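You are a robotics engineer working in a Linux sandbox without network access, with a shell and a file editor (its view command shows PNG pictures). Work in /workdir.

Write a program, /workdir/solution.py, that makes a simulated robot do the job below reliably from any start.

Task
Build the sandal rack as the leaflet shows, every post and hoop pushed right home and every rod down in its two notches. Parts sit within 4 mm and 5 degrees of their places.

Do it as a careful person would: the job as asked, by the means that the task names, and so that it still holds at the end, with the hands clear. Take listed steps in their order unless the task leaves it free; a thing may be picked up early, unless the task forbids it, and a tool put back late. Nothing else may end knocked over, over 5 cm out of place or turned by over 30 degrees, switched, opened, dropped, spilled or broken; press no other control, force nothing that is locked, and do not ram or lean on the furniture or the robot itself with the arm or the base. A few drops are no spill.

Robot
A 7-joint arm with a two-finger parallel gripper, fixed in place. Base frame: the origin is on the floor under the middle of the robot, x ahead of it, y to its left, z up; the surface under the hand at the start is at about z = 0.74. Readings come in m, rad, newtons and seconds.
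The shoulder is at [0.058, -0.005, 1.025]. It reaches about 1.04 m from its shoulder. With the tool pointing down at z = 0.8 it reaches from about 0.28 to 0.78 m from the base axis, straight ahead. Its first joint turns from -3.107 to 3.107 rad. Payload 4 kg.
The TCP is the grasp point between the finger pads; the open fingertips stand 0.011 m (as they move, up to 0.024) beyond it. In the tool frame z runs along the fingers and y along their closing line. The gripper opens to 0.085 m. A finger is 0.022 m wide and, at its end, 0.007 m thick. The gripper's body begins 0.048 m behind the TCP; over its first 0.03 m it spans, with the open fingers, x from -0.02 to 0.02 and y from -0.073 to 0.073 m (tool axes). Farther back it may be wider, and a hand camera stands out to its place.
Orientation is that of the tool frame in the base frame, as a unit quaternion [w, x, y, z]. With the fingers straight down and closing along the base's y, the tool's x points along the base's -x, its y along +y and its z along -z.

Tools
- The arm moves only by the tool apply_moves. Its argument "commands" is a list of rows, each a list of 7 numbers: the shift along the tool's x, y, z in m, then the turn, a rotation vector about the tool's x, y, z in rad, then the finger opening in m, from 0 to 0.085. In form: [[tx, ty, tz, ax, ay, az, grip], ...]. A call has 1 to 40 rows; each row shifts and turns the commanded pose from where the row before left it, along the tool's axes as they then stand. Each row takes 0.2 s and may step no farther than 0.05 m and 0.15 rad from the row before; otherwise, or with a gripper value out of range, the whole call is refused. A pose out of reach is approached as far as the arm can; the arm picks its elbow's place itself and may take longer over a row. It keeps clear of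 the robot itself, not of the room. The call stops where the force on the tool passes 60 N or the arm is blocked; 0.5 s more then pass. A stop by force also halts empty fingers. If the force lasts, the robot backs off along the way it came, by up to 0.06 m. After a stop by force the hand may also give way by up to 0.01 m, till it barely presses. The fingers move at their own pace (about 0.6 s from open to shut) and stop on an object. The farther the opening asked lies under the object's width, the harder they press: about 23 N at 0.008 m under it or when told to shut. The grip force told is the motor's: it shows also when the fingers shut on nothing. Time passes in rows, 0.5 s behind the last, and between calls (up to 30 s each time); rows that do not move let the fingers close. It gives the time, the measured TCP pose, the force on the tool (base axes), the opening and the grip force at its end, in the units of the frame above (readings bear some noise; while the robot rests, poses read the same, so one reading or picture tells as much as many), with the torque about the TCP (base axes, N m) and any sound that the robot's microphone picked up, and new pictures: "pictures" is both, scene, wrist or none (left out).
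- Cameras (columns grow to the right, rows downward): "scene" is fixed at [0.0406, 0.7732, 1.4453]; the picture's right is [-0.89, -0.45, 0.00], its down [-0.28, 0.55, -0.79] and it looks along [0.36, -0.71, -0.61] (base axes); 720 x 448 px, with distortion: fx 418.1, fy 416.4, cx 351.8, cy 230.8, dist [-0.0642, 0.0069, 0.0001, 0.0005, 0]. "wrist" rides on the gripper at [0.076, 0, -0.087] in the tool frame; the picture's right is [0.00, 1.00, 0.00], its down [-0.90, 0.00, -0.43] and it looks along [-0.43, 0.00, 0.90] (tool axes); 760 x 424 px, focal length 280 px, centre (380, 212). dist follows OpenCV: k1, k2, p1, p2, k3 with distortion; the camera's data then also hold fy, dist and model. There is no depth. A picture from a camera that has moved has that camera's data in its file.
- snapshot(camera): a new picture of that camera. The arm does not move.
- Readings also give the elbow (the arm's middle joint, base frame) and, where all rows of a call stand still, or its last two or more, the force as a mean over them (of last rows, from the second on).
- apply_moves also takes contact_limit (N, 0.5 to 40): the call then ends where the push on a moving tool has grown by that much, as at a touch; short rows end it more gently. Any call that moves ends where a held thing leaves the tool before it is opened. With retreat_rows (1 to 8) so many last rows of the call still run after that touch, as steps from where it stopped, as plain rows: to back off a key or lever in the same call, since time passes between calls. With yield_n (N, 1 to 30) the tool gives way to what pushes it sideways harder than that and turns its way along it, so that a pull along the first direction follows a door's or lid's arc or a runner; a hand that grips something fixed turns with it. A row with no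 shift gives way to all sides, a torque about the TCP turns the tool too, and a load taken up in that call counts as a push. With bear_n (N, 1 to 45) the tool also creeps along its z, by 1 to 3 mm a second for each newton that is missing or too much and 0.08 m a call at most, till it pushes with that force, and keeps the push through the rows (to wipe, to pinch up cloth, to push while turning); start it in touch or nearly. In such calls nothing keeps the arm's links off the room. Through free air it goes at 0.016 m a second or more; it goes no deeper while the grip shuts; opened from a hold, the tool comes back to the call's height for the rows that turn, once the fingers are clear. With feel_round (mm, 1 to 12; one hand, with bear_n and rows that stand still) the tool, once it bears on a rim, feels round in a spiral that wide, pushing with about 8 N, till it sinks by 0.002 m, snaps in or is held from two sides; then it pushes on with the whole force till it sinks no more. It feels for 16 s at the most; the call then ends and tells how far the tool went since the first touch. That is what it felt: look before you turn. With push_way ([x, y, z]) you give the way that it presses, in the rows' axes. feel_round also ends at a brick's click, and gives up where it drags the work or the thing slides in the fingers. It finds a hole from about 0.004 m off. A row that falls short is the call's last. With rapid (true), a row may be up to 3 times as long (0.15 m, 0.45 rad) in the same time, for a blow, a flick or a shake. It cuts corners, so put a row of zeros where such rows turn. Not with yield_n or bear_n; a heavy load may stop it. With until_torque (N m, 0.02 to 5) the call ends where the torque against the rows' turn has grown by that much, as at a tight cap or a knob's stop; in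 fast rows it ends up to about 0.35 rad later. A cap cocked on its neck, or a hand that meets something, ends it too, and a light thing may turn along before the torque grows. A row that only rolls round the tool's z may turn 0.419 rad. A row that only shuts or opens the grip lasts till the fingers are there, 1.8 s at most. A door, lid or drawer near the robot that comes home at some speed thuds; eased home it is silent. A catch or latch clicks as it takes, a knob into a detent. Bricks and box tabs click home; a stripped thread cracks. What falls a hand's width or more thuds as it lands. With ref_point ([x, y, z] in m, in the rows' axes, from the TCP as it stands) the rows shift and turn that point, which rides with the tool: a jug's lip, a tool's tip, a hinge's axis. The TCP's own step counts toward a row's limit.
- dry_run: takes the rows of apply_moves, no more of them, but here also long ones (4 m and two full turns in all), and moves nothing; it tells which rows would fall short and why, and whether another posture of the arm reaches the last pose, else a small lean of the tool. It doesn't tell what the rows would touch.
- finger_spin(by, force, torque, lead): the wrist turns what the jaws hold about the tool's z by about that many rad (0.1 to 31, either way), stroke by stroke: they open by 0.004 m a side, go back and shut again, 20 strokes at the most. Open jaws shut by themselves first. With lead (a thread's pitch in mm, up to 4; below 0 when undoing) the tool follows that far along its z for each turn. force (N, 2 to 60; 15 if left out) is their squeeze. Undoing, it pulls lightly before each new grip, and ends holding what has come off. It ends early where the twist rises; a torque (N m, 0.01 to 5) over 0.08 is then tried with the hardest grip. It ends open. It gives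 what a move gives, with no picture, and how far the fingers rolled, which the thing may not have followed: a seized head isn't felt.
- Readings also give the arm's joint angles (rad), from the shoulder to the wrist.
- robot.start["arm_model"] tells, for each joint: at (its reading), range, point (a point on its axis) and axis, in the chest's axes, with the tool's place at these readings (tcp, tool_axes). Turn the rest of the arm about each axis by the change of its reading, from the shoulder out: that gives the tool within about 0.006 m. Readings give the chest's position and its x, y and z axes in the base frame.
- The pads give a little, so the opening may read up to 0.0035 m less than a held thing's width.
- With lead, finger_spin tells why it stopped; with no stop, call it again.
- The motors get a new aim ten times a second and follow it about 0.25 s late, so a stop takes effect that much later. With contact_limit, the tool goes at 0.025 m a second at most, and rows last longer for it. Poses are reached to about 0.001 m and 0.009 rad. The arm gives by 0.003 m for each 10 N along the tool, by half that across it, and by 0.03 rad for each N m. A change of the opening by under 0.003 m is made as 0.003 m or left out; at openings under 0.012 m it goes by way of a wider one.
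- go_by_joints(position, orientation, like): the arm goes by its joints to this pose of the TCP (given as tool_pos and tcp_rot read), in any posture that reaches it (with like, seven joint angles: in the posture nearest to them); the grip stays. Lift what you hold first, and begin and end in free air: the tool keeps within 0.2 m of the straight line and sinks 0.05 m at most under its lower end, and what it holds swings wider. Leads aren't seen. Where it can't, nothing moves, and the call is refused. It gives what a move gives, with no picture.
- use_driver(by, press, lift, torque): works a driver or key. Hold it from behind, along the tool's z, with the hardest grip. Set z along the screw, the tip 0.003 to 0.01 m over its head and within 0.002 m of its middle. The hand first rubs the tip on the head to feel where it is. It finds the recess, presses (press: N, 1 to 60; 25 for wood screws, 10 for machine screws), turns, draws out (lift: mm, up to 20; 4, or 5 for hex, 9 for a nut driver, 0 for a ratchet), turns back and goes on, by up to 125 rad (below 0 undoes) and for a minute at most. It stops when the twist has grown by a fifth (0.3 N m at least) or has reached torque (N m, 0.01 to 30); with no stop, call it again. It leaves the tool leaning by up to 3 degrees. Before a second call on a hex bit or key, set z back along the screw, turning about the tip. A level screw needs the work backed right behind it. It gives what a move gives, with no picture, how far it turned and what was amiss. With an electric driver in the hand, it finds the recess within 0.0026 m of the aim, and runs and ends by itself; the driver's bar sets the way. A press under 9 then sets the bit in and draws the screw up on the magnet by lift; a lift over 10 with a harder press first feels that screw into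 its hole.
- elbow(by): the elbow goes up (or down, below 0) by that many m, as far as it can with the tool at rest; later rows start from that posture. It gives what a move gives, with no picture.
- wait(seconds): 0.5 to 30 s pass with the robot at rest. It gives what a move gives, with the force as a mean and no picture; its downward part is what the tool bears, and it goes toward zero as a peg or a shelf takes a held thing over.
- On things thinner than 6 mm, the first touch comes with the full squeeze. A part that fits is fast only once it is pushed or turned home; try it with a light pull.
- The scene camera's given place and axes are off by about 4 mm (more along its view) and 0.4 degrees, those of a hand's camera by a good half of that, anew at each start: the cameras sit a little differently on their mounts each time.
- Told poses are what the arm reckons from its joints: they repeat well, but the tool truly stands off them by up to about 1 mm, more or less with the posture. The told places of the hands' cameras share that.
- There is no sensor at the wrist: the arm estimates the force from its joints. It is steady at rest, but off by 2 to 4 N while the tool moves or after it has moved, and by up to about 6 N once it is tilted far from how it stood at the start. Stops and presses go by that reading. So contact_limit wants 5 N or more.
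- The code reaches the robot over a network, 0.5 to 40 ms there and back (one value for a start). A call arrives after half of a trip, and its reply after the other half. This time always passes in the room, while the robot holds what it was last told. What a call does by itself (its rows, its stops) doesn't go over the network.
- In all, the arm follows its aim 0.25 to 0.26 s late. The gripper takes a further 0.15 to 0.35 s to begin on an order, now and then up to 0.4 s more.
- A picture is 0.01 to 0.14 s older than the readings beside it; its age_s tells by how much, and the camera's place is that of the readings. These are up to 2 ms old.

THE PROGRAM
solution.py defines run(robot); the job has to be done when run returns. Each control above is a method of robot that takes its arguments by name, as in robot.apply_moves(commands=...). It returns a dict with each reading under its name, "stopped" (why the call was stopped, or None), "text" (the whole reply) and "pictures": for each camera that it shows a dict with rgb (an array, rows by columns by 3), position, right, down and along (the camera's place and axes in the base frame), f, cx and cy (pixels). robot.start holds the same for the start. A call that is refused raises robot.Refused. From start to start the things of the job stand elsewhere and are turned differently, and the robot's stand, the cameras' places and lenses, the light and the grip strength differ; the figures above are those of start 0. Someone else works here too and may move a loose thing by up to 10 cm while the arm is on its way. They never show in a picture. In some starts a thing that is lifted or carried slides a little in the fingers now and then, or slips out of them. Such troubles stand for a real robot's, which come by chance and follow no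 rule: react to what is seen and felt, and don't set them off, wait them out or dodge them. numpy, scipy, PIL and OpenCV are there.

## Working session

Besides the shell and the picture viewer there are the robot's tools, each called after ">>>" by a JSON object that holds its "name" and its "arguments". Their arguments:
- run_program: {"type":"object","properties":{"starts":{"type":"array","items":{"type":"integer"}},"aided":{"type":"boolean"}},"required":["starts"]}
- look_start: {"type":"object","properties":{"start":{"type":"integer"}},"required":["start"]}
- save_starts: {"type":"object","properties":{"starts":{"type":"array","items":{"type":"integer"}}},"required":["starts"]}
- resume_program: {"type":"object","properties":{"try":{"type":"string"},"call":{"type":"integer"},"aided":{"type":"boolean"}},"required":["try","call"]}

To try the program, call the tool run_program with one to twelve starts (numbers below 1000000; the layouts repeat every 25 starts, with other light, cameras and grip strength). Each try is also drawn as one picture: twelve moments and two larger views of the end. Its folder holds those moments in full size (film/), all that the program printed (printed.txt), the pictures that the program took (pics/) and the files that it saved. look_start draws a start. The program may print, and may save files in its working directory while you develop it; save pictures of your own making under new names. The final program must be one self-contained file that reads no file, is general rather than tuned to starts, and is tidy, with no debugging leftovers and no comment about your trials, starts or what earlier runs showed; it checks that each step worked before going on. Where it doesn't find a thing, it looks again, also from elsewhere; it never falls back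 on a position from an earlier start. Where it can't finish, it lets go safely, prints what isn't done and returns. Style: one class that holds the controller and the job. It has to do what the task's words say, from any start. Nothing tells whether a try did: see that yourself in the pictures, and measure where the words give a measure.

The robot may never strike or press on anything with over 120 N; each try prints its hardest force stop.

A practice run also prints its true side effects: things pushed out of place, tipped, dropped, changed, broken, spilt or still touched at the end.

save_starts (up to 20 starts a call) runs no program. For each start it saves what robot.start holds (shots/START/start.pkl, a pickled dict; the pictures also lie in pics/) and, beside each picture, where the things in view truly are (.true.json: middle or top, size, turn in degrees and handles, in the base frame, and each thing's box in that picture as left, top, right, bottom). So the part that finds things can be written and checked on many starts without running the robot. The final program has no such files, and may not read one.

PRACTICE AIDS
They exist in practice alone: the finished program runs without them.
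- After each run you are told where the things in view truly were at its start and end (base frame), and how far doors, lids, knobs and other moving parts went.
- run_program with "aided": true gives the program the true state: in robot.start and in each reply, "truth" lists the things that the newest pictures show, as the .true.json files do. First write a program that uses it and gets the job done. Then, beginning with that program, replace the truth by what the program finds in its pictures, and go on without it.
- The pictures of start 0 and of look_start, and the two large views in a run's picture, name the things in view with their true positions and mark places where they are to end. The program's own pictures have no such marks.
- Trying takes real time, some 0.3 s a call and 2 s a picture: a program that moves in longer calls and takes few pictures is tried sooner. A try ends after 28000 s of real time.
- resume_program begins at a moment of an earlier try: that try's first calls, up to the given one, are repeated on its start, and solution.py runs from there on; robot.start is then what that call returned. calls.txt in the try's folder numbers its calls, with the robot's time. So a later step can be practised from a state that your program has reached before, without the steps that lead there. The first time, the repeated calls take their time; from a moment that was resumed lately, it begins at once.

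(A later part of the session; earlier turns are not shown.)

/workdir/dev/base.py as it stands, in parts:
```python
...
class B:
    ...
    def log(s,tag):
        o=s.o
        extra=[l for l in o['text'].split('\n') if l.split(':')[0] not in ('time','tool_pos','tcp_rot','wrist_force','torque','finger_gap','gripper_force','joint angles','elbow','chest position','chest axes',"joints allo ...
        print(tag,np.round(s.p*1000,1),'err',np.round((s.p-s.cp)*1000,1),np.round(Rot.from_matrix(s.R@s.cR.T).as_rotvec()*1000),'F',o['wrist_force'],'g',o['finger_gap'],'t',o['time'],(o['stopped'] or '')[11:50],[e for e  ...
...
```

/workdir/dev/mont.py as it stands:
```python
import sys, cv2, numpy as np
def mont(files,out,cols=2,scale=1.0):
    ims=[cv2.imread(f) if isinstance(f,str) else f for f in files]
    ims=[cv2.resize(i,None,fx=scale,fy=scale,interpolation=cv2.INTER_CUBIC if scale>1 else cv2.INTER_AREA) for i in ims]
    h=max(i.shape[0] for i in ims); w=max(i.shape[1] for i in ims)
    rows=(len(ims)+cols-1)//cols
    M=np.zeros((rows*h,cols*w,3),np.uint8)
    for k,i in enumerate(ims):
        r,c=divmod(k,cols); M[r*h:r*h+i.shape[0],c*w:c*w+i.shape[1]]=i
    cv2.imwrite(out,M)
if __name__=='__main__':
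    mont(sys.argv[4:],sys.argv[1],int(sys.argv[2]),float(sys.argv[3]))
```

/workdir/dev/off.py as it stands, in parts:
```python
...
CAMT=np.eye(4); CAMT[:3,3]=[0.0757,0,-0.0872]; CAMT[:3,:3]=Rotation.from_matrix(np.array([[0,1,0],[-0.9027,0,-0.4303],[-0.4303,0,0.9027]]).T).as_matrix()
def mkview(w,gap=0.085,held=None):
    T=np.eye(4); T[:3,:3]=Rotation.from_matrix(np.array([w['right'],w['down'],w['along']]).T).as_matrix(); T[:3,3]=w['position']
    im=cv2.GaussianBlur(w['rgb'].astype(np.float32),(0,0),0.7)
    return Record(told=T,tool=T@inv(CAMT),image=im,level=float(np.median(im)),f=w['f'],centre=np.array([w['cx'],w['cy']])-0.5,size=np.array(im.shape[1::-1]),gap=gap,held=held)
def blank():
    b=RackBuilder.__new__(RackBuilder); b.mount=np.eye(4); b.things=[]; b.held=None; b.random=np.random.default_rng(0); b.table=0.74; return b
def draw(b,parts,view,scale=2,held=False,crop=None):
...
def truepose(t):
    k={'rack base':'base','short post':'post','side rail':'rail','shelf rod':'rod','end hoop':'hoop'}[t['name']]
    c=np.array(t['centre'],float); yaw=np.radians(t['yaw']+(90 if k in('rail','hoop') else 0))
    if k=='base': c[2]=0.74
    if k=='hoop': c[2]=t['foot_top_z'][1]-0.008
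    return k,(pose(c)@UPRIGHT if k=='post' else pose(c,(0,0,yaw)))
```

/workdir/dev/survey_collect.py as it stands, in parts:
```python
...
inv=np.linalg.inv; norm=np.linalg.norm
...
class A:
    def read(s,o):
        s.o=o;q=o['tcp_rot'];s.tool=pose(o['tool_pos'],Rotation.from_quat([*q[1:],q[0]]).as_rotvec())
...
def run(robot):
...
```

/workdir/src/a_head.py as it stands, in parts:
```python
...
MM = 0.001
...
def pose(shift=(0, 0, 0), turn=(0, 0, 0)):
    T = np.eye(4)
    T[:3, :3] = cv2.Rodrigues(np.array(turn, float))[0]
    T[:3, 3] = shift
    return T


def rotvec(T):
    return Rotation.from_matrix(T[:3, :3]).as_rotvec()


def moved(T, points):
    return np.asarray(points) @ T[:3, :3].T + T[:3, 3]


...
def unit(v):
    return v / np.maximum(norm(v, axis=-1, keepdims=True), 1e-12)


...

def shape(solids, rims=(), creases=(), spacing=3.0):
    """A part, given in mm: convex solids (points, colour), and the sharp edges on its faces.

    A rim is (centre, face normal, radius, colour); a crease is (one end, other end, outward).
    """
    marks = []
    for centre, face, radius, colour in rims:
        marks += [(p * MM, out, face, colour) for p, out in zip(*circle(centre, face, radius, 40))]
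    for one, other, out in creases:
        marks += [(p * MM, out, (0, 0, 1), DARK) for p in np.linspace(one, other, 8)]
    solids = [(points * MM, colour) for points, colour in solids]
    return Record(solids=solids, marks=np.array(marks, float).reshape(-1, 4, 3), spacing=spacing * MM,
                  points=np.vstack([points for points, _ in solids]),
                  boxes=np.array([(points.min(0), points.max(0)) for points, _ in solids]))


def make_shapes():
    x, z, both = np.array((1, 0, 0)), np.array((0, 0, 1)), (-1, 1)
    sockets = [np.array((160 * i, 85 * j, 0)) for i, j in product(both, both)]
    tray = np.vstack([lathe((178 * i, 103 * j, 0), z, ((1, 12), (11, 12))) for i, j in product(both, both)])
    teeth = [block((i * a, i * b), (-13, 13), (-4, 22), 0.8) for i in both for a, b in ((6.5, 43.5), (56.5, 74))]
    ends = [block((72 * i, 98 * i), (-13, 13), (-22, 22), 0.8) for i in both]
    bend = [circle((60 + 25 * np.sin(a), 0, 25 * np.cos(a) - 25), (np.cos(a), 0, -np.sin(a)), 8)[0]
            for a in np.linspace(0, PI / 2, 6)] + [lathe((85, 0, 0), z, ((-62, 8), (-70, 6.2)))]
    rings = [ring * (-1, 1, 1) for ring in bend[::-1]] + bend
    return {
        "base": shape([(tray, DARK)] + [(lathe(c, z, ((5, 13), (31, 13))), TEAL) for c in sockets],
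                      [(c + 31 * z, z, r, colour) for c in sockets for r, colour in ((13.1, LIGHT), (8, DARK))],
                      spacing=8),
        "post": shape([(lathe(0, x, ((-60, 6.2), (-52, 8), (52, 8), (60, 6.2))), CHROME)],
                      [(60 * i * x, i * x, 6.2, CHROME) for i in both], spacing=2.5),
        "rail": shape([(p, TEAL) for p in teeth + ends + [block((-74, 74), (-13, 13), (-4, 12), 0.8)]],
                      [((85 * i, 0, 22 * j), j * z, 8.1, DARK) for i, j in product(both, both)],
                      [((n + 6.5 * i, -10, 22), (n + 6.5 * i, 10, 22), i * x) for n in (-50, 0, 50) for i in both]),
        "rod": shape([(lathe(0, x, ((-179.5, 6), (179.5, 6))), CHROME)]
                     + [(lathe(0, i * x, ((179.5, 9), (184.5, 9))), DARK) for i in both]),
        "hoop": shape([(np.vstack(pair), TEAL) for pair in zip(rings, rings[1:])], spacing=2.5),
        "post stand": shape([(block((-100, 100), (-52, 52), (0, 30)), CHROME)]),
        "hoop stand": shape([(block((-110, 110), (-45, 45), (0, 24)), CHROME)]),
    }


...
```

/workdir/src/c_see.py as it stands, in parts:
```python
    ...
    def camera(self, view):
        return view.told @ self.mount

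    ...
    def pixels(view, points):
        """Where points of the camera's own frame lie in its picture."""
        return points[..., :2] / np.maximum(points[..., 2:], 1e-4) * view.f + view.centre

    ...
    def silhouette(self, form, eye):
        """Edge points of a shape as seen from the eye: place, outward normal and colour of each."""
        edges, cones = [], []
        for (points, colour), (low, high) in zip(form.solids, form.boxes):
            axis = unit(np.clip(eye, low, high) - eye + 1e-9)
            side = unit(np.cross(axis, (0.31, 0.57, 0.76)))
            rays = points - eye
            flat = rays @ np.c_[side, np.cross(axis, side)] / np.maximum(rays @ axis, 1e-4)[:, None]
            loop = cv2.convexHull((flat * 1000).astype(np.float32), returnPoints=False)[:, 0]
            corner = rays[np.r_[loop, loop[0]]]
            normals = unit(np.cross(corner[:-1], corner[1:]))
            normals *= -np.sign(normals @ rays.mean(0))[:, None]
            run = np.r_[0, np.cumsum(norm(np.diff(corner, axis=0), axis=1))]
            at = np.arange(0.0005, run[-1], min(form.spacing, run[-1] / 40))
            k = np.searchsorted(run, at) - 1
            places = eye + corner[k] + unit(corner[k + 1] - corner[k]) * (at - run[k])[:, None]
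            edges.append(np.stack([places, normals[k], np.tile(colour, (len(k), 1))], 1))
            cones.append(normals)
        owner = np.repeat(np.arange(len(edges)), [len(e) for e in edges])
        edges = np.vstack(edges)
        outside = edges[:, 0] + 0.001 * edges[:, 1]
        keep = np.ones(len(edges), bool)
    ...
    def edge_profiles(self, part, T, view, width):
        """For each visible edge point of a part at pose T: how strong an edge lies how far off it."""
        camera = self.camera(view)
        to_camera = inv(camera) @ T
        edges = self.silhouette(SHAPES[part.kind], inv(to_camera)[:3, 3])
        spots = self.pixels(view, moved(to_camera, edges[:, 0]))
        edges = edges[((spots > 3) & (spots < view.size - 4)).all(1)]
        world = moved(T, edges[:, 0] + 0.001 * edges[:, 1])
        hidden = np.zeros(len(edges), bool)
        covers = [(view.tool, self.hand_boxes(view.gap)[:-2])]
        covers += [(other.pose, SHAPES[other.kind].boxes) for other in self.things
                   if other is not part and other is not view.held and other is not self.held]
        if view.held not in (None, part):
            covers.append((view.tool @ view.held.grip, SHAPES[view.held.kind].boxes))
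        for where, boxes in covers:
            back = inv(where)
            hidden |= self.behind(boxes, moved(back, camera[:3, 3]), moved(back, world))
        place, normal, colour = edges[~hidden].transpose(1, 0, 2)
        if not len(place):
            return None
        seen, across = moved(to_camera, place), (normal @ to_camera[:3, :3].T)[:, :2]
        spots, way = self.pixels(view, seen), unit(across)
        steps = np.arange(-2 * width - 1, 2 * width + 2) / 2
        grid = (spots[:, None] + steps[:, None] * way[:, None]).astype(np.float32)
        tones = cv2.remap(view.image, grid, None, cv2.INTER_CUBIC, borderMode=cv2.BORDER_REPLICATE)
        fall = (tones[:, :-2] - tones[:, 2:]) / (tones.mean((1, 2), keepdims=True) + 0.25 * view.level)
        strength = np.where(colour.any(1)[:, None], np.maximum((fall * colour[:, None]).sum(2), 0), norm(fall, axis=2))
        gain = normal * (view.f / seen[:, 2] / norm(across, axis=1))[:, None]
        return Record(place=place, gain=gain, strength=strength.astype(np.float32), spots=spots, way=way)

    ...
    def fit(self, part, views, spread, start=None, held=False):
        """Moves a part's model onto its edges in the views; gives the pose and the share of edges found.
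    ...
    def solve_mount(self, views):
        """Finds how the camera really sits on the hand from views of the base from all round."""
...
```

```bash
cd /workdir; cat dev/base.py; ls shots/0 shots/0/pics; python3 -c "
import json
for t in json.load(open('shots/0/pics/'+sorted(__import__('os').listdir('shots/0/pics'))[2]))[:40] if 0 else []: print(t)
"; cat shots/0/pics/*scene.true.json | head -c 2500
cat > dev/sv.py <<'E'
import sys,pickle,cv2
sys.path.insert(0,'/workdir/dev')
from mont import mont
L=pickle.load(open(f'/workdir/runs/009_start{sys.argv[1]}/log.pkl','rb'))
mont([L[k]['pictures']['wrist']['rgb'][:,:,::-1].copy() for k in sys.argv[2:]],'/workdir/pics/a.png',2)
E
python3 dev/sv.py 523 sv0 sv1 sv2 sv3 sv4 sv5 sv6 sv7
```

```text
import numpy as np, cv2, pickle, time
from scipy.spatial.transform import Rotation as Rot
np.set_printoptions(suppress=True,linewidth=200)
D=np.radians
def down(yaw=0.0, pitch=0.0):
    R0=np.array([[-1.,0,0],[0,1,0],[0,0,-1]])
    return Rot.from_euler('z',yaw).as_matrix()@Rot.from_euler('y',-pitch).as_matrix()@R0
def quat(R):
    q=Rot.from_matrix(R).as_quat(); return [float(q[3]),*map(float,q[:3])]
CAM=np.array([0.0757,0,-0.0872]); CM=Rot.from_matrix(np.array([[0,1,0],[-0.9027,0,-0.4303],[-0.4303,0,0.9027]]).T).as_matrix()
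class B:
    def __init__(s,robot):
        s.r=robot; s.take(robot.start); s.sync(); s.grip=min(0.085,robot.start['finger_gap']); s.n=0
    def sync(s): s.cp,s.cR=s.p.copy(),s.R.copy()
    def take(s,o):
        s.o=o; s.p=np.array(o['tool_pos']); q=o['tcp_rot']; s.R=Rot.from_quat([q[1],q[2],q[3],q[0]]).as_matrix(); s.fine(o); return o
    def fine(s,o):
        w=(o.get('pictures') or {}).get('wrist')
        if w:
            M=Rot.from_matrix(np.array([w['right'],w['down'],w['along']]).T).as_matrix()
            s.R=M@CM.T; s.p=w['position']-s.R@CAM
    def rows(s,p,R,step=0.04,turn=0.12):
        p0,R0=s.cp,s.cR
        d=np.array(p)-p0; w=Rot.from_matrix(R0.T@R).as_rotvec()
        n=max(1,int(np.ceil(max(np.linalg.norm(d)/step,np.linalg.norm(w)/turn))))
        out=[];Rk=R0
        for k in range(n):
            out.append([*map(float,Rk.T@d/n),*map(float,w/n),float(s.grip)]); Rk=Rk@Rot.from_rotvec(w/n).as_matrix()
        return out
    def log(s,tag):
        o=s.o
        extra=[l for l in o['text'].split('\n') if l.split(':')[0] not in ('time','tool_pos','tcp_rot','wrist_force','torque','finger_gap','gripper_force','joint angles','elbow','chest position','chest axes',"joints allow a turn about the tool's z of")]
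        print(tag,np.round(s.p*1000,1),'err',np.round((s.p-s.cp)*1000,1),np.round(Rot.from_matrix(s.R@s.cR.T).as_rotvec()*1000),'F',o['wrist_force'],'g',o['finger_gap'],'t',o['time'],(o['stopped'] or '')[11:50],[e for e in extra if not e.startswith(('stopped','mean f'))] or '')
    def go(s,p,R=None,step=0.04,tag='go',still=0,**kw):
        R=s.cR if R is None else R
        rows=s.rows(p,R,step)+[[0,0,0,0,0,0,s.grip]]*still
        for i in range(0,len(rows),40):
            s.take(s.r.apply_moves(commands=rows[i:i+40],**kw))
        s.cp,s.cR=np.array(p,float),R
        if tag: s.log(tag)
        if s.o['stopped'] or 'bear_n' in kw or 'yield_n' in kw: s.sync()
        return s.o
    def dz(s,d,**kw): return s.go(s.cp+[0,0,d],**kw)
    def jaw(s,g):
        s.grip=g; s.take(s.r.apply_moves(commands=[[0,0,0,0,0,0,g]])); s.log('jaw')
    def snap(s,name,cam='wrist'):
        o=s.r.snapshot(camera=cam); s.fine(o)
        pickle.dump({'o':o,'p':s.p,'R':s.R},open(f'v_{name}.pkl','wb'))
        return o
    def truth(s,name,near,tag='t'):
        o=s.snap(tag)
        for t in o.get('truth',[]):
            if t['name'].endswith(name) and np.linalg.norm(np.array(t['centre'][:2])-near[:2])<0.05 or t['name']=='rack base': print('   TRUE',t['name'],t['centre'],t['yaw'],t['tilt'],t['foot_top_z'])
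def socks(x,y,yaw):
    e=np.array([np.cos(yaw),np.sin(yaw),0]); n=np.array([-e[1],e[0],0])
    return np.array([[x,y,0]+i*0.16*e+j*0.085*n for i in(-1,1) for j in(-1,1)])
PECK=[(0,0)]+[(r*np.cos(a),r*np.sin(a)) for r,n in((0.0014,6),(0.0028,12)) for a in np.arange(n)*2*np.pi/n]
def settle(b,p,R,lever):
    cp,cR=np.array(p,float),R
    for k in range(4):
        b.go(cp,cR,tag='',still=1,pictures='wrist')
        e=np.array([b.p+b.R@l-(p+R@l) for l in lever])
        if np.abs(e[:,:2]).max()<0.0005: break
        cp=cp-0.7*e.mean(0)
        w=Rot.from_matrix(b.R@R.T).as_rotvec()
        if len(lever)>1: cR=Rot.from_rotvec([0,0,-0.7*w[2]]).as_matrix()@cR
    return k,np.round(e*1000,1).tolist()
def peck(b,T,R,lever,depth=0.006):
    for i,o in enumerate(PECK):
        p=T+[o[0],o[1],0.003]
        s=settle(b,p,R,np.array(lever)); c0,R0=b.cp.copy(),b.cR
        b.go(c0-[0,0,0.003+depth],step=0.002,contact_limit=5,tag='',pictures='wrist')
        print('peck',i,s,np.round((b.p-T)*1000,1),b.o['wrist_force'],bool(b.o['stopped']))
        b.cp[:2]=c0[:2]; b.cR=R0
        if b.p[2]<T[2]-0.003: return True
        b.go(c0,tag='')
    raise RuntimeError('peck')
def push(b,n,step,tag):
    for i in range(n):
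        b.dz(-step,tag='',still=2)
        if tag: print('  push',np.round(b.cp[2]*1000,1),np.round(b.p[2]*1000,1),b.o['wrist_force'],[l for l in b.o['text'].split('\n') if 'sound' in l or 'click' in l])
def press(b,p,R,F=30):
    b.grip=0; b.go(p+[0,0,0.05],R,tag='',still=3); b.go(p+[0,0,0.04],R,tag='')
    b.go(p+[0,0,0.0],step=0.003,contact_limit=6,tag='',pictures='wrist'); z0=b.p[2]; b.cp[:2]=p[:2]; b.cR=R
    b.go(p+[0,0,-0.01],step=0.002,contact_limit=F,tag='',pictures='wrist'); z1=b.p[2]; b.cp[:2]=p[:2]; b.cR=R
    print('press top',round(z0*1000-23.7,1),round(z1*1000-23.7,1),b.o['wrist_force'],[l for l in b.o['text'].split('\n') if 'sound' in l or 'click' in l])
    b.go(p+[0,0,0.07],R,tag=''); return z1-0.0237
shots/0:
pics
start.pkl

shots/0/pics:
000_scene.json
000_scene.png
000_scene.true.json
000_wrist.json
000_wrist.png
000_wrist.true.json
{"time_s": 0.0, "things": [{"name": "rack base", "centre": [0.52, -0.15, 0.755], "size": [0.38, 0.23, 0.031], "yaw": -83.0, "tilt": 0, "foot_top_z": [0.74, 0.771], "box": [284, 168, 400, 254]}, {"name": "short post", "centre": [0.333, -0.445, 0.806], "size": [0.016, 0.016, 0.12], "yaw": -90.0, "tilt": 0, "foot_top_z": [0.746, 0.866], "box": [435, 144, 444, 172]}, {"name": "short post", "centre": [0.333, -0.495, 0.806], "size": [0.016, 0.016, 0.12], "yaw": -90.0, "tilt": 0, "foot_top_z": [0.746, 0.866], "box": [441, 138, 448, 166]}, {"name": "short post", "centre": [0.333, -0.545, 0.806], "size": [0.016, 0.016, 0.12], "yaw": -90.0, "tilt": 0, "foot_top_z": [0.746, 0.866], "box": [445, 132, 453, 159]}, {"name": "short post", "centre": [0.333, -0.595, 0.806], "size": [0.016, 0.016, 0.12], "yaw": -90.0, "tilt": 0, "foot_top_z": [0.746, 0.866], "box": [450, 127, 457, 153]}, {"name": "side rail", "centre": [0.33, -0.255, 0.762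], "size": [0.026, 0.196, 0.044], "yaw": 4.0, "tilt": 0, "foot_top_z": [0.74, 0.784], "box": [405, 179, 433, 225]}, {"name": "side rail", "centre": [0.647, -0.448, 0.762], "size": [0.026, 0.196, 0.044], "yaw": 104.0, "tilt": 0, "foot_top_z": [0.74, 0.784], "box": [326, 143, 381, 162]}, {"name": "shelf rod", "centre": [0.318, 0.29, 0.758], "size": [0.369, 0.018, 0.018], "yaw": -90.0, "tilt": 11, "foot_top_z": [0.747, 0.768], "box": [281, 275, 376, 408]}, {"name": "shelf rod", "centre": [0.363, 0.29, 0.758], "size": [0.369, 0.018, 0.018], "yaw": -90.0, "tilt": 11, "foot_top_z": [0.747, 0.768], "box": [260, 269, 359, 398]}, {"name": "shelf rod", "centre": [0.408, 0.29, 0.758], "size": [0.369, 0.018, 0.018], "yaw": -90.0, "tilt": 11, "foot_top_z": [0.747, 0.768], "box": [240, 263, 342, 388]}, {"name": "short post", "centre": [0.387, -0.445, 0.806], "size": [0.016, 0.016, 0.12], "yaw": -90.0, "tilt": 0, "foot_top_z": [0.746, 0.866], "box": [420, 140, 428, 168]}, {"name": "short post", "centre": [0.387, -0.495, 0.806], "size": [0.016, 0.016, 0.12], "yaw": -90.0, "tilt": 0, "foot_top_z": [0.746, 0.866], "box": [425, 134, 432, 162]}, {"name": "short post", "centre": [0.387, -0.545, 0.806], "size": [0.016, 0.016, 0.12], "yaw": -90.0, "tilt": 0, "foot_top_z": [0.746, 0.866], "box": [430, 129, 438, 156]}, {"name": "short post", "centre": [0.387, -0.595, 0.806], "size": [0.016, 0.016, 0.12], "yaw": -90.0, "tilt": 0, "foot_top_z": [0.746, 0.866], "box": [435, 124, 442, 151]}, {"name": "side rail", "centre": [0.542, -0.538, 0.762], "size": [0.026, 0.196,
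```

View /workdir/pics/a.png

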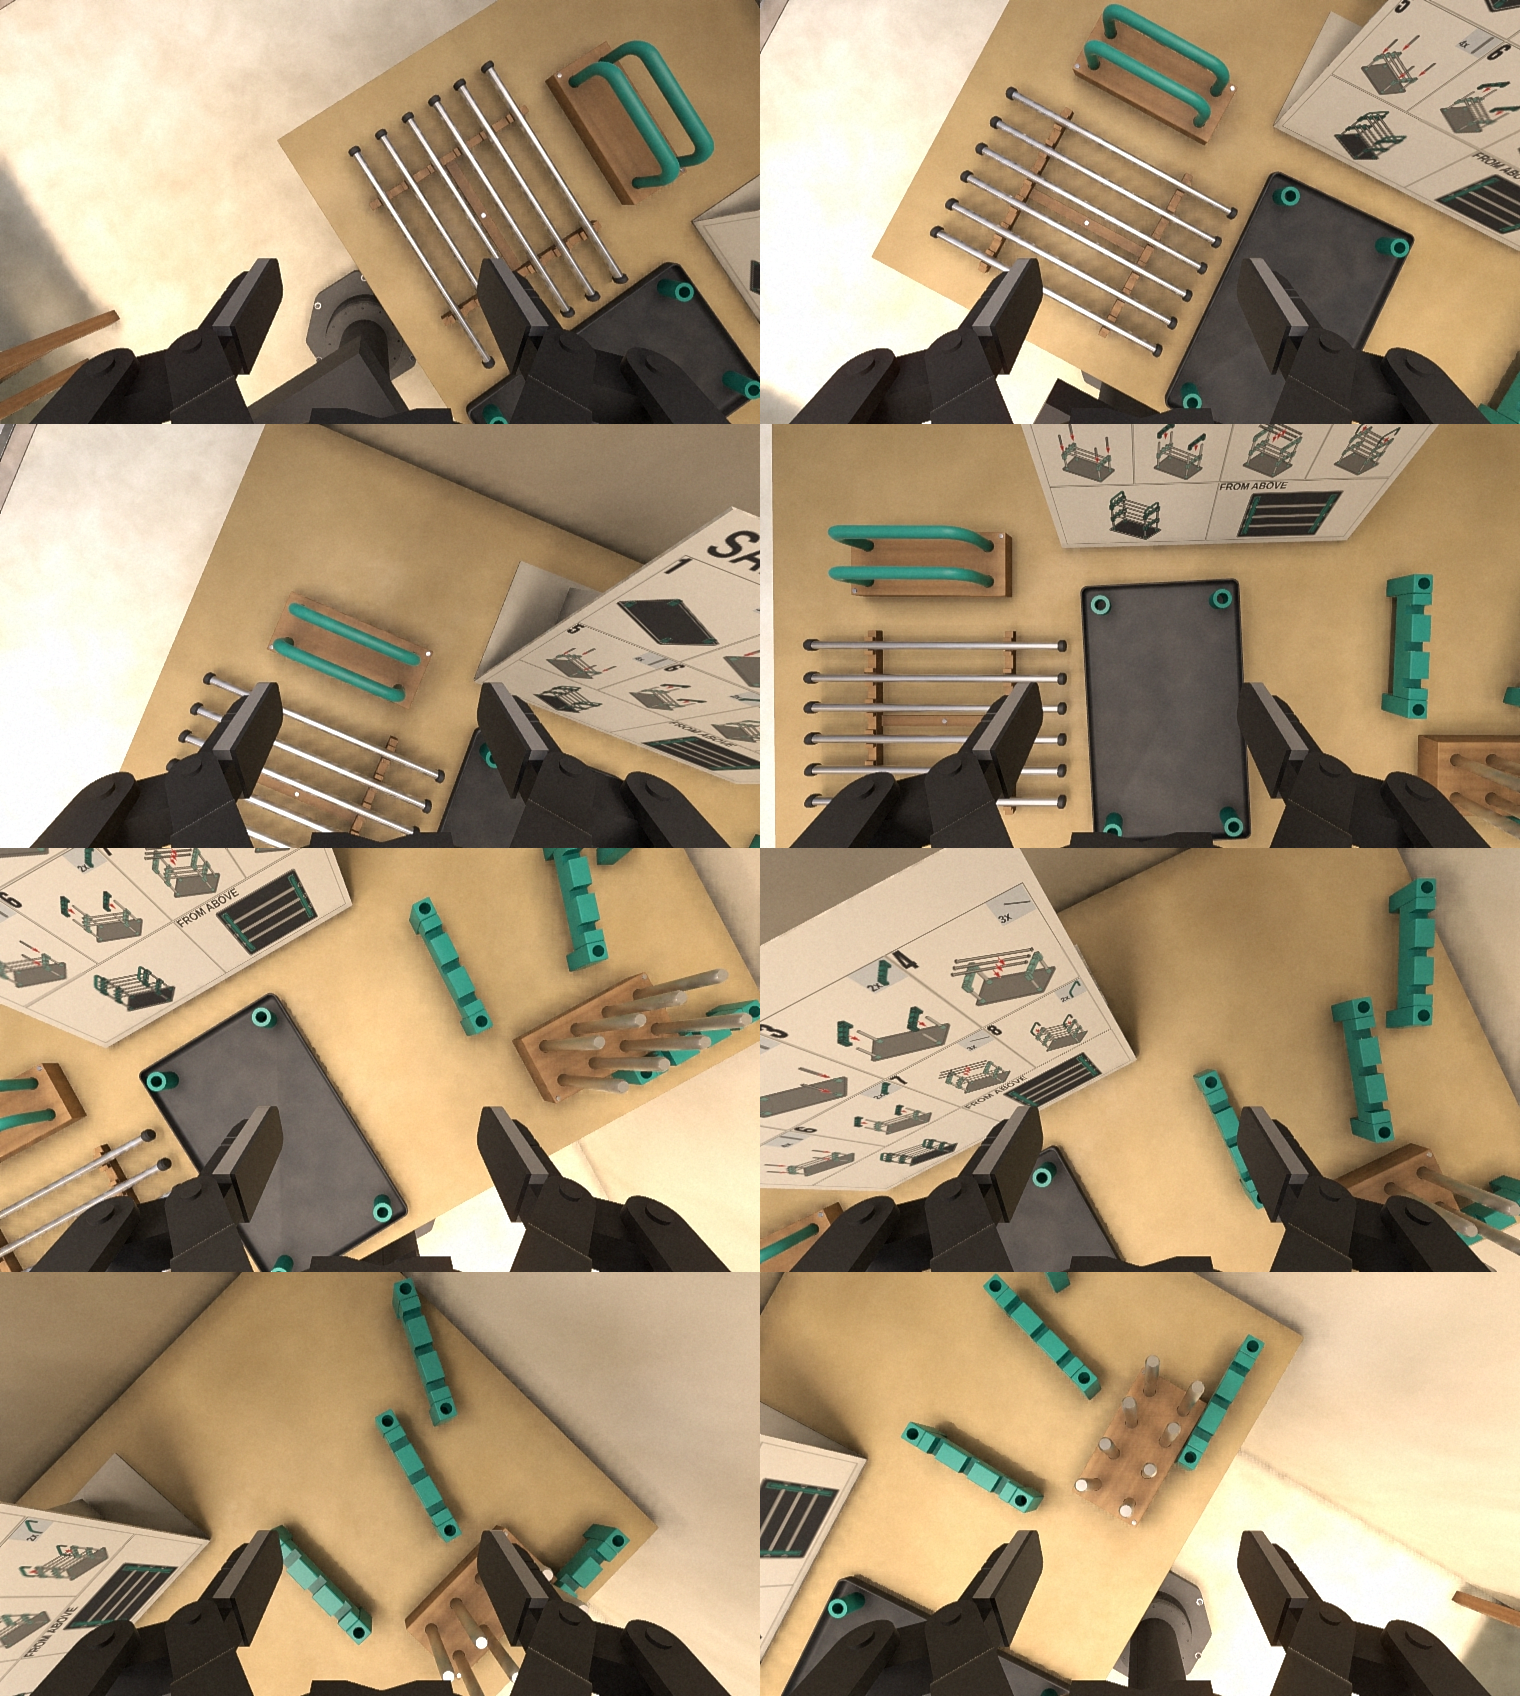

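View /workdir/start0/pics/000_scene.png

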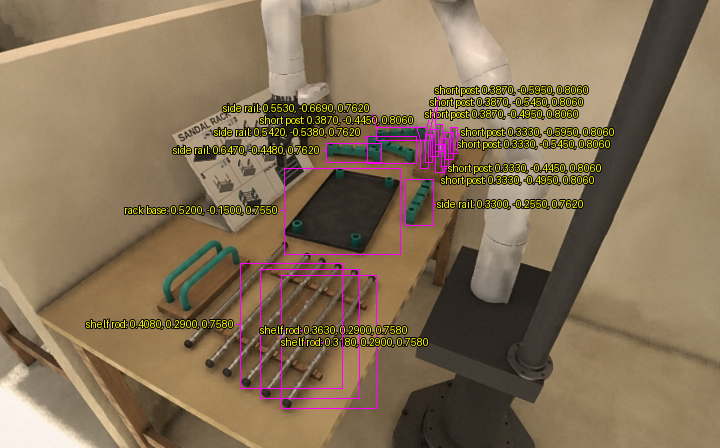

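```bash
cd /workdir
python3 - <<'E'
import re
p='/workdir/src/c_see.py'; s=open(p).read()
s=s.replace("""            axis = unit(np.clip(eye, low, high) - eye + 1e-9)
""","""            nearest = np.clip(eye, low, high) - eye + 1e-9
            axis = unit(nearest)
""").replace("min(form.spacing, run[-1] / 40))","min(form.spacing * max(norm(nearest), 0.08), run[-1] / 40))")
s=s.replace("if view.held not in (None, part):","if view.held and view.held is not part:")
open(p,'w').write(s)
p='/workdir/src/a_head.py'; s=open(p).read()
s=s.replace("creases=(), spacing=3.0):","creases=(), spacing=0.015):").replace("spacing=spacing * MM","spacing=spacing").replace("spacing=8)","spacing=0.04)").replace(", spacing=2.5)",")")
s=s.replace("DARK) for i in both]),\n        \"hoop\"","DARK) for i in both], spacing=0.03),\n        \"hoop\"")
open(p,'w').write(s)
E
cat > dev/t5.py <<'E'
from off import *
ims=[]
for st in (14,17,18,21,523,1011):
    L=pickle.load(open(f'/workdir/runs/009_start{st}/log.pkl','rb'))
    TT={}
    for o in L.values():
        for t in o['truth']: TT[(t['name'],tuple(t['centre']))]=t
    b=blank(); b.things=[Record(kind=k,pose=T,id=i) for i,(k,T) in enumerate(map(truepose,TT.values()))]
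    b.base=[t for t in b.things if t.kind=='base'][0]
    V={k:mkview(o['pictures']['wrist']) for k,o in L.items()}
    M=[inv(pose(o['tool_pos'],Rotation.from_quat(np.roll(o['tcp_rot'],-1)).as_rotvec()))@V[k].told for k,o in L.items()]
    print(st,'told',np.mean(M,0)[:3,3]*1e3,np.std(M,0)[:3,3]*1e3,np.std([rotvec(inv(CAMT)@m) for m in M],0)*1e3,V['sv0'].f,V['sv0'].centre)
    for it in range(2):
        ok=b.solve_mount([V[f'ca{i}'] for i in (0,1,2,3)]+[V[f'sv{i}'] for i in range(8)]); print(st,ok,b.mount[:3,3]*1e3,rotvec(b.mount)*1e3,b.base.pose[:3,3]*1e3,len(b.things))
    for kind,vs,sp in (('rod',['sv0','sv1','sv2','sv3'],(.003,.003,.003,0,.01,.02)),('hoop',['sv0','sv1','sv2'],(.003,.003,.003,0.03,0,.02))):
        R=[]
        for p in b.things:
            if p.kind==kind:
                t=time.time();T,q=b.fit(p,[V[k] for k in vs],sp,start=pose((0.003,-0.003,0))@p.pose); R.append(np.r_[(T-p.pose)[:3,3]*1e3,q,time.time()-t]); p.pose=T
        if R: print('  ',kind,len(R),np.mean(R,0),np.std(R,0)[:4])
    if st in(18,523,14,17): ims+=[draw(b,[(p,p.pose) for p in b.things if p.kind in('rod','hoop')],V[k],3,crop=(800,600)) for k in('sv1',)]
mont(ims,'/workdir/pics/a.png',2)
E
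cd dev; python3 t5.py
```

```text
14 told [ 75.77  -0.14 -87.09] [0.21 0.31 0.23] [0.63 0.67 0.7 ] 280.3 [379.5 211.5]
14 True [ 1.15  0.92 -2.45] [-2.52 -2.34 -4.28] [ 505.63 -102.56  741.05] 16
14 True [ 1.21  0.86 -2.45] [-2.64 -2.45 -4.32] [ 505.65 -102.58  741.02] 16
   rod 3 [-0.75 -0.82 -3.87  0.55  0.06] [0.58 0.55 0.16 0.04]
17 told [ 75.91   0.06 -87.05] [0.25 0.23 0.16] [0.83 0.89 0.89] 280.3 [379.5 211.5]
17 True [-0.74 -0.83  4.06] [ 3.37  0.41 -2.86] [ 466.11 -137.92  740.51] 16
17 True [-0.71 -0.87  4.06] [ 3.22  0.35 -2.91] [ 466.11 -137.93  740.5 ] 16
   rod 3 [ 0.46 -0.1  -1.54  0.72  0.06] [0.46 1.04 0.84 0.1 ]
18 told [ 75.79   0.13 -87.14] [0.25 0.28 0.16] [0.88 0.86 0.95] 280.3 [379.5 211.5]
18 True [ 0.7  -0.3   1.36] [-5.87 -2.41  1.03] [472.11  25.67 739.49] 16
18 True [ 0.72 -0.28  1.36] [-5.81 -2.46  1.01] [472.11  25.67 739.49] 16
   rod 3 [-0.28  0.28 -2.81  0.56  0.07] [0.11 0.29 0.36 0.04]
21 told [ 75.56   0.09 -87.2 ] [0.3  0.28 0.13] [0.98 1.29 1.07] 280.3 [379.5 211.5]
21 True [ 0.04  1.81 -7.18] [ 0.27  2.91 -0.43] [ 414.01 -120.74  741.29] 16
21 True [-0.01  1.9  -7.22] [ 0.48  3.03 -0.45] [ 414.01 -120.73  741.35] 16
   rod 3 [ 0.92 -0.82 -1.61  0.61  0.07] [2.79 0.44 0.53 0.05]
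523 told [ 75.64  -0.13 -87.2 ] [0.29 0.29 0.19] [1.26 1.23 0.78] 280.3 [379.5 211.5]
523 True [-0.22 -1.09  0.37] [-2.97  3.48 -2.7 ] [447.28 -39.17 740.66] 16
523 True [-0.28 -1.11  0.38] [-3.    3.65 -2.69] [447.28 -39.17 740.65] 16
   rod 3 [ 0.44 -0.33 -2.68  0.56  0.08] [0.41 0.81 0.74 0.02]
1011 told [ 75.62  -0.2  -87.09] [0.25 0.2  0.15] [1.63 1.12 0.88] 280.3 [379.5 211.5]
1011 True [-0.29  0.2  -2.5 ] [-5.71 -4.33 -0.85] [ 397.21 -166.8   740.32] 16
1011 True [-0.24  0.12 -2.46] [-5.93 -4.45 -0.83] [ 397.22 -166.8   740.28] 16
   rod 3 [ 0.72 -0.71 -2.49  0.55  0.06] [2.64 1.12 1.34 0.04]
```

View /workdir/pics/a.png

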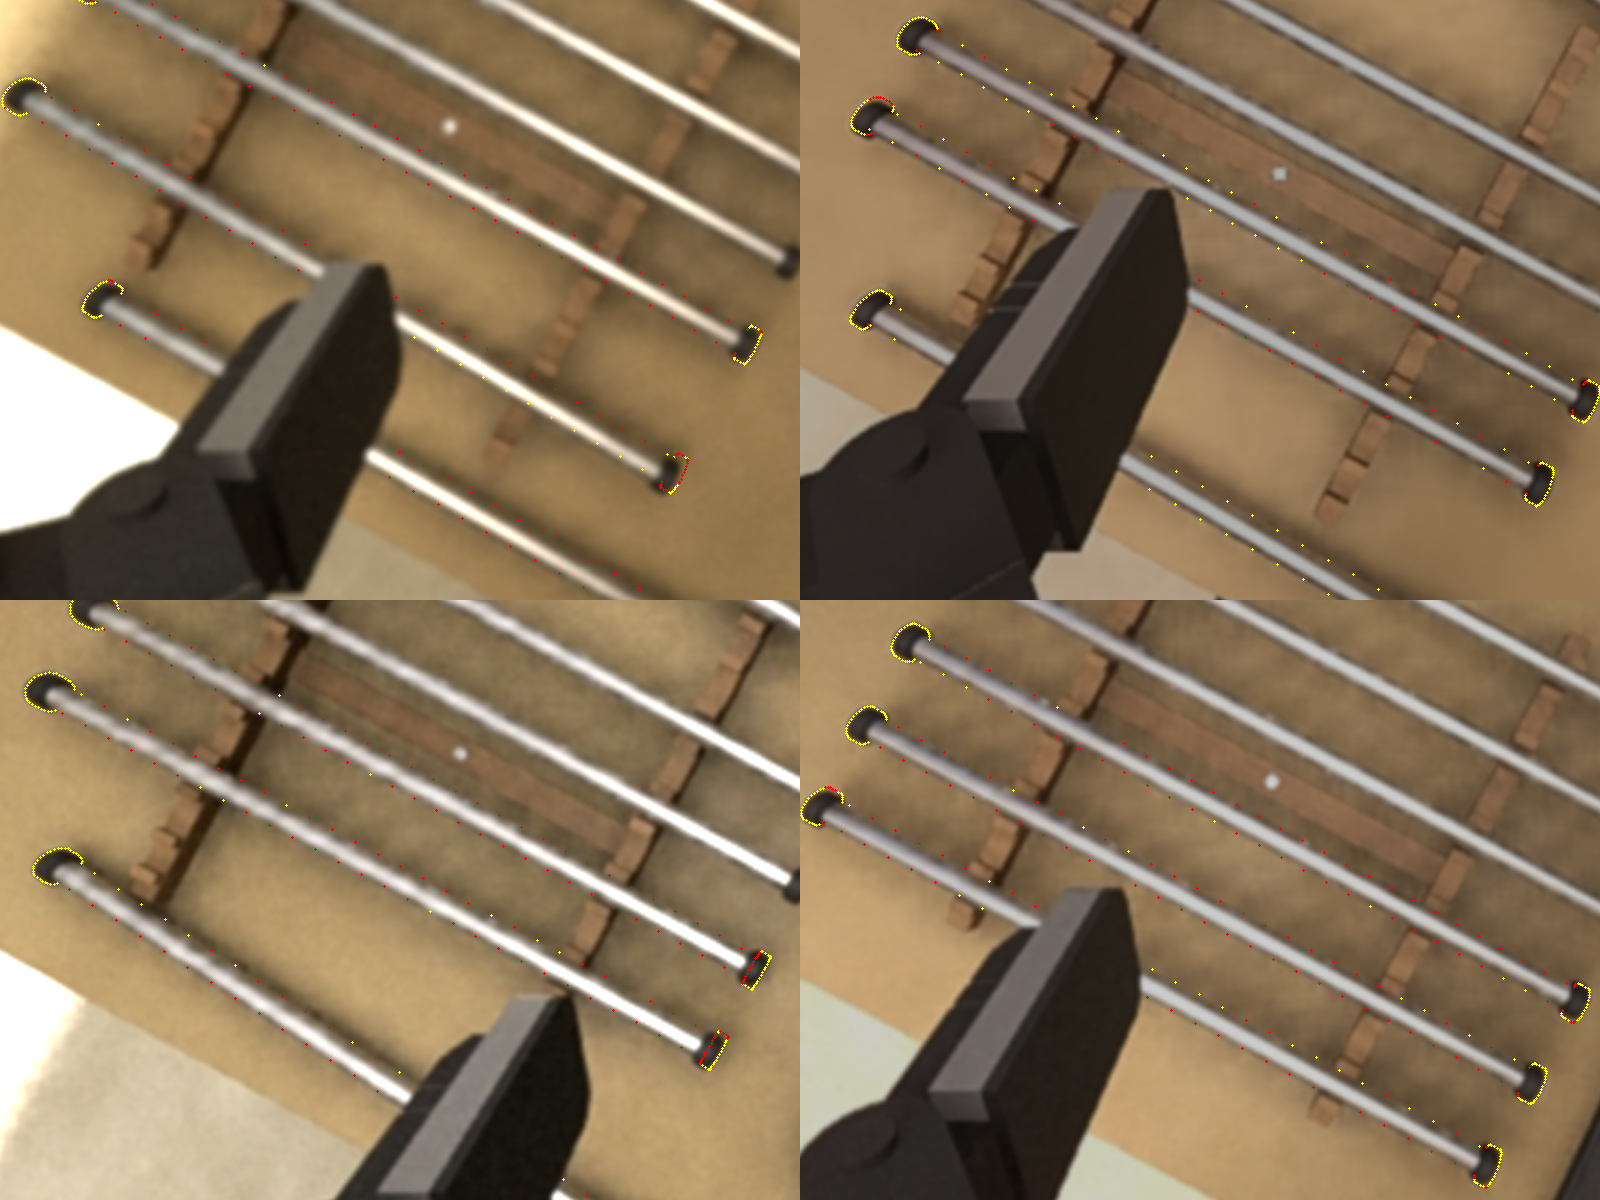

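```bash
cd /workdir/dev; cat > t6.py <<'E'
from off import *
ims=[]
for n in ('rods0','rods1','rods2','h0'):
    d=pickle.load(open(f'/workdir/runs/005_start0/v_{n}.pkl','rb')); ims.append(d['o']['pictures']['wrist']['rgb'][:,:,::-1].copy())
mont(ims,'/workdir/pics/a.png',2)
# profile along and across rods from survey views
for st in (14,17,18,523):
    L=pickle.load(open(f'/workdir/runs/009_start{st}/log.pkl','rb'))
    b=blank(); b.mount,b.things=pickle.load(open(f'/workdir/runs/009_start{st}/cal.pkl','rb'))
    b.base=[t for t in b.things if t.kind=='base'][0]
    V={k:mkview(o['pictures']['wrist']) for k,o in L.items()}
    b.solve_mount([V[f'ca{i}'] for i in (0,1,2,3)]+[V[f'sv{i}'] for i in range(8)])
    t=[t for t in L['sv1']['truth'] if t['name']=='shelf rod'][2]; T=truepose(t)[1]; v=V['sv1']
    X,Y=np.meshgrid(np.arange(-200,200,0.25),np.arange(-20,20,0.25))
    g=b.pixels(v,moved(inv(b.camera(v))@T,np.dstack([X,Y,0*X])*1e-3)).astype(np.float32)
    im=cv2.remap(L['sv1']['pictures']['wrist']['rgb'],g,None,cv2.INTER_CUBIC)[:,:,::-1].copy()
    for x in (-184.5,-176.5,176.5,184.5): cv2.line(im,(int((x+200)*4),0),(int((x+200)*4),35),(0,0,255))
    for y in (-6,6): cv2.line(im,(700,(y+20)*4),(900,(y+20)*4),(0,0,255))
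    ims.append(im); print(t)
mont(ims[4:],'/workdir/pics/b.png',1)
E
python3 t6.py
```

```text
{'name': 'shelf rod', 'centre': [0.408, 0.34, 0.758], 'size': [0.369, 0.018, 0.018], 'yaw': -90.0, 'tilt': 11, 'foot_top_z': [0.747, 0.768]}
{'name': 'shelf rod', 'centre': [0.358, 0.29, 0.758], 'size': [0.369, 0.018, 0.018], 'yaw': -90.0, 'tilt': 11, 'foot_top_z': [0.747, 0.768]}
{'name': 'shelf rod', 'centre': [0.409, 0.44, 0.758], 'size': [0.369, 0.018, 0.018], 'yaw': -90.0, 'tilt': 11, 'foot_top_z': [0.747, 0.768]}
{'name': 'shelf rod', 'centre': [0.408, 0.29, 0.758], 'size': [0.369, 0.018, 0.018], 'yaw': -90.0, 'tilt': 11, 'foot_top_z': [0.747, 0.768]}
```

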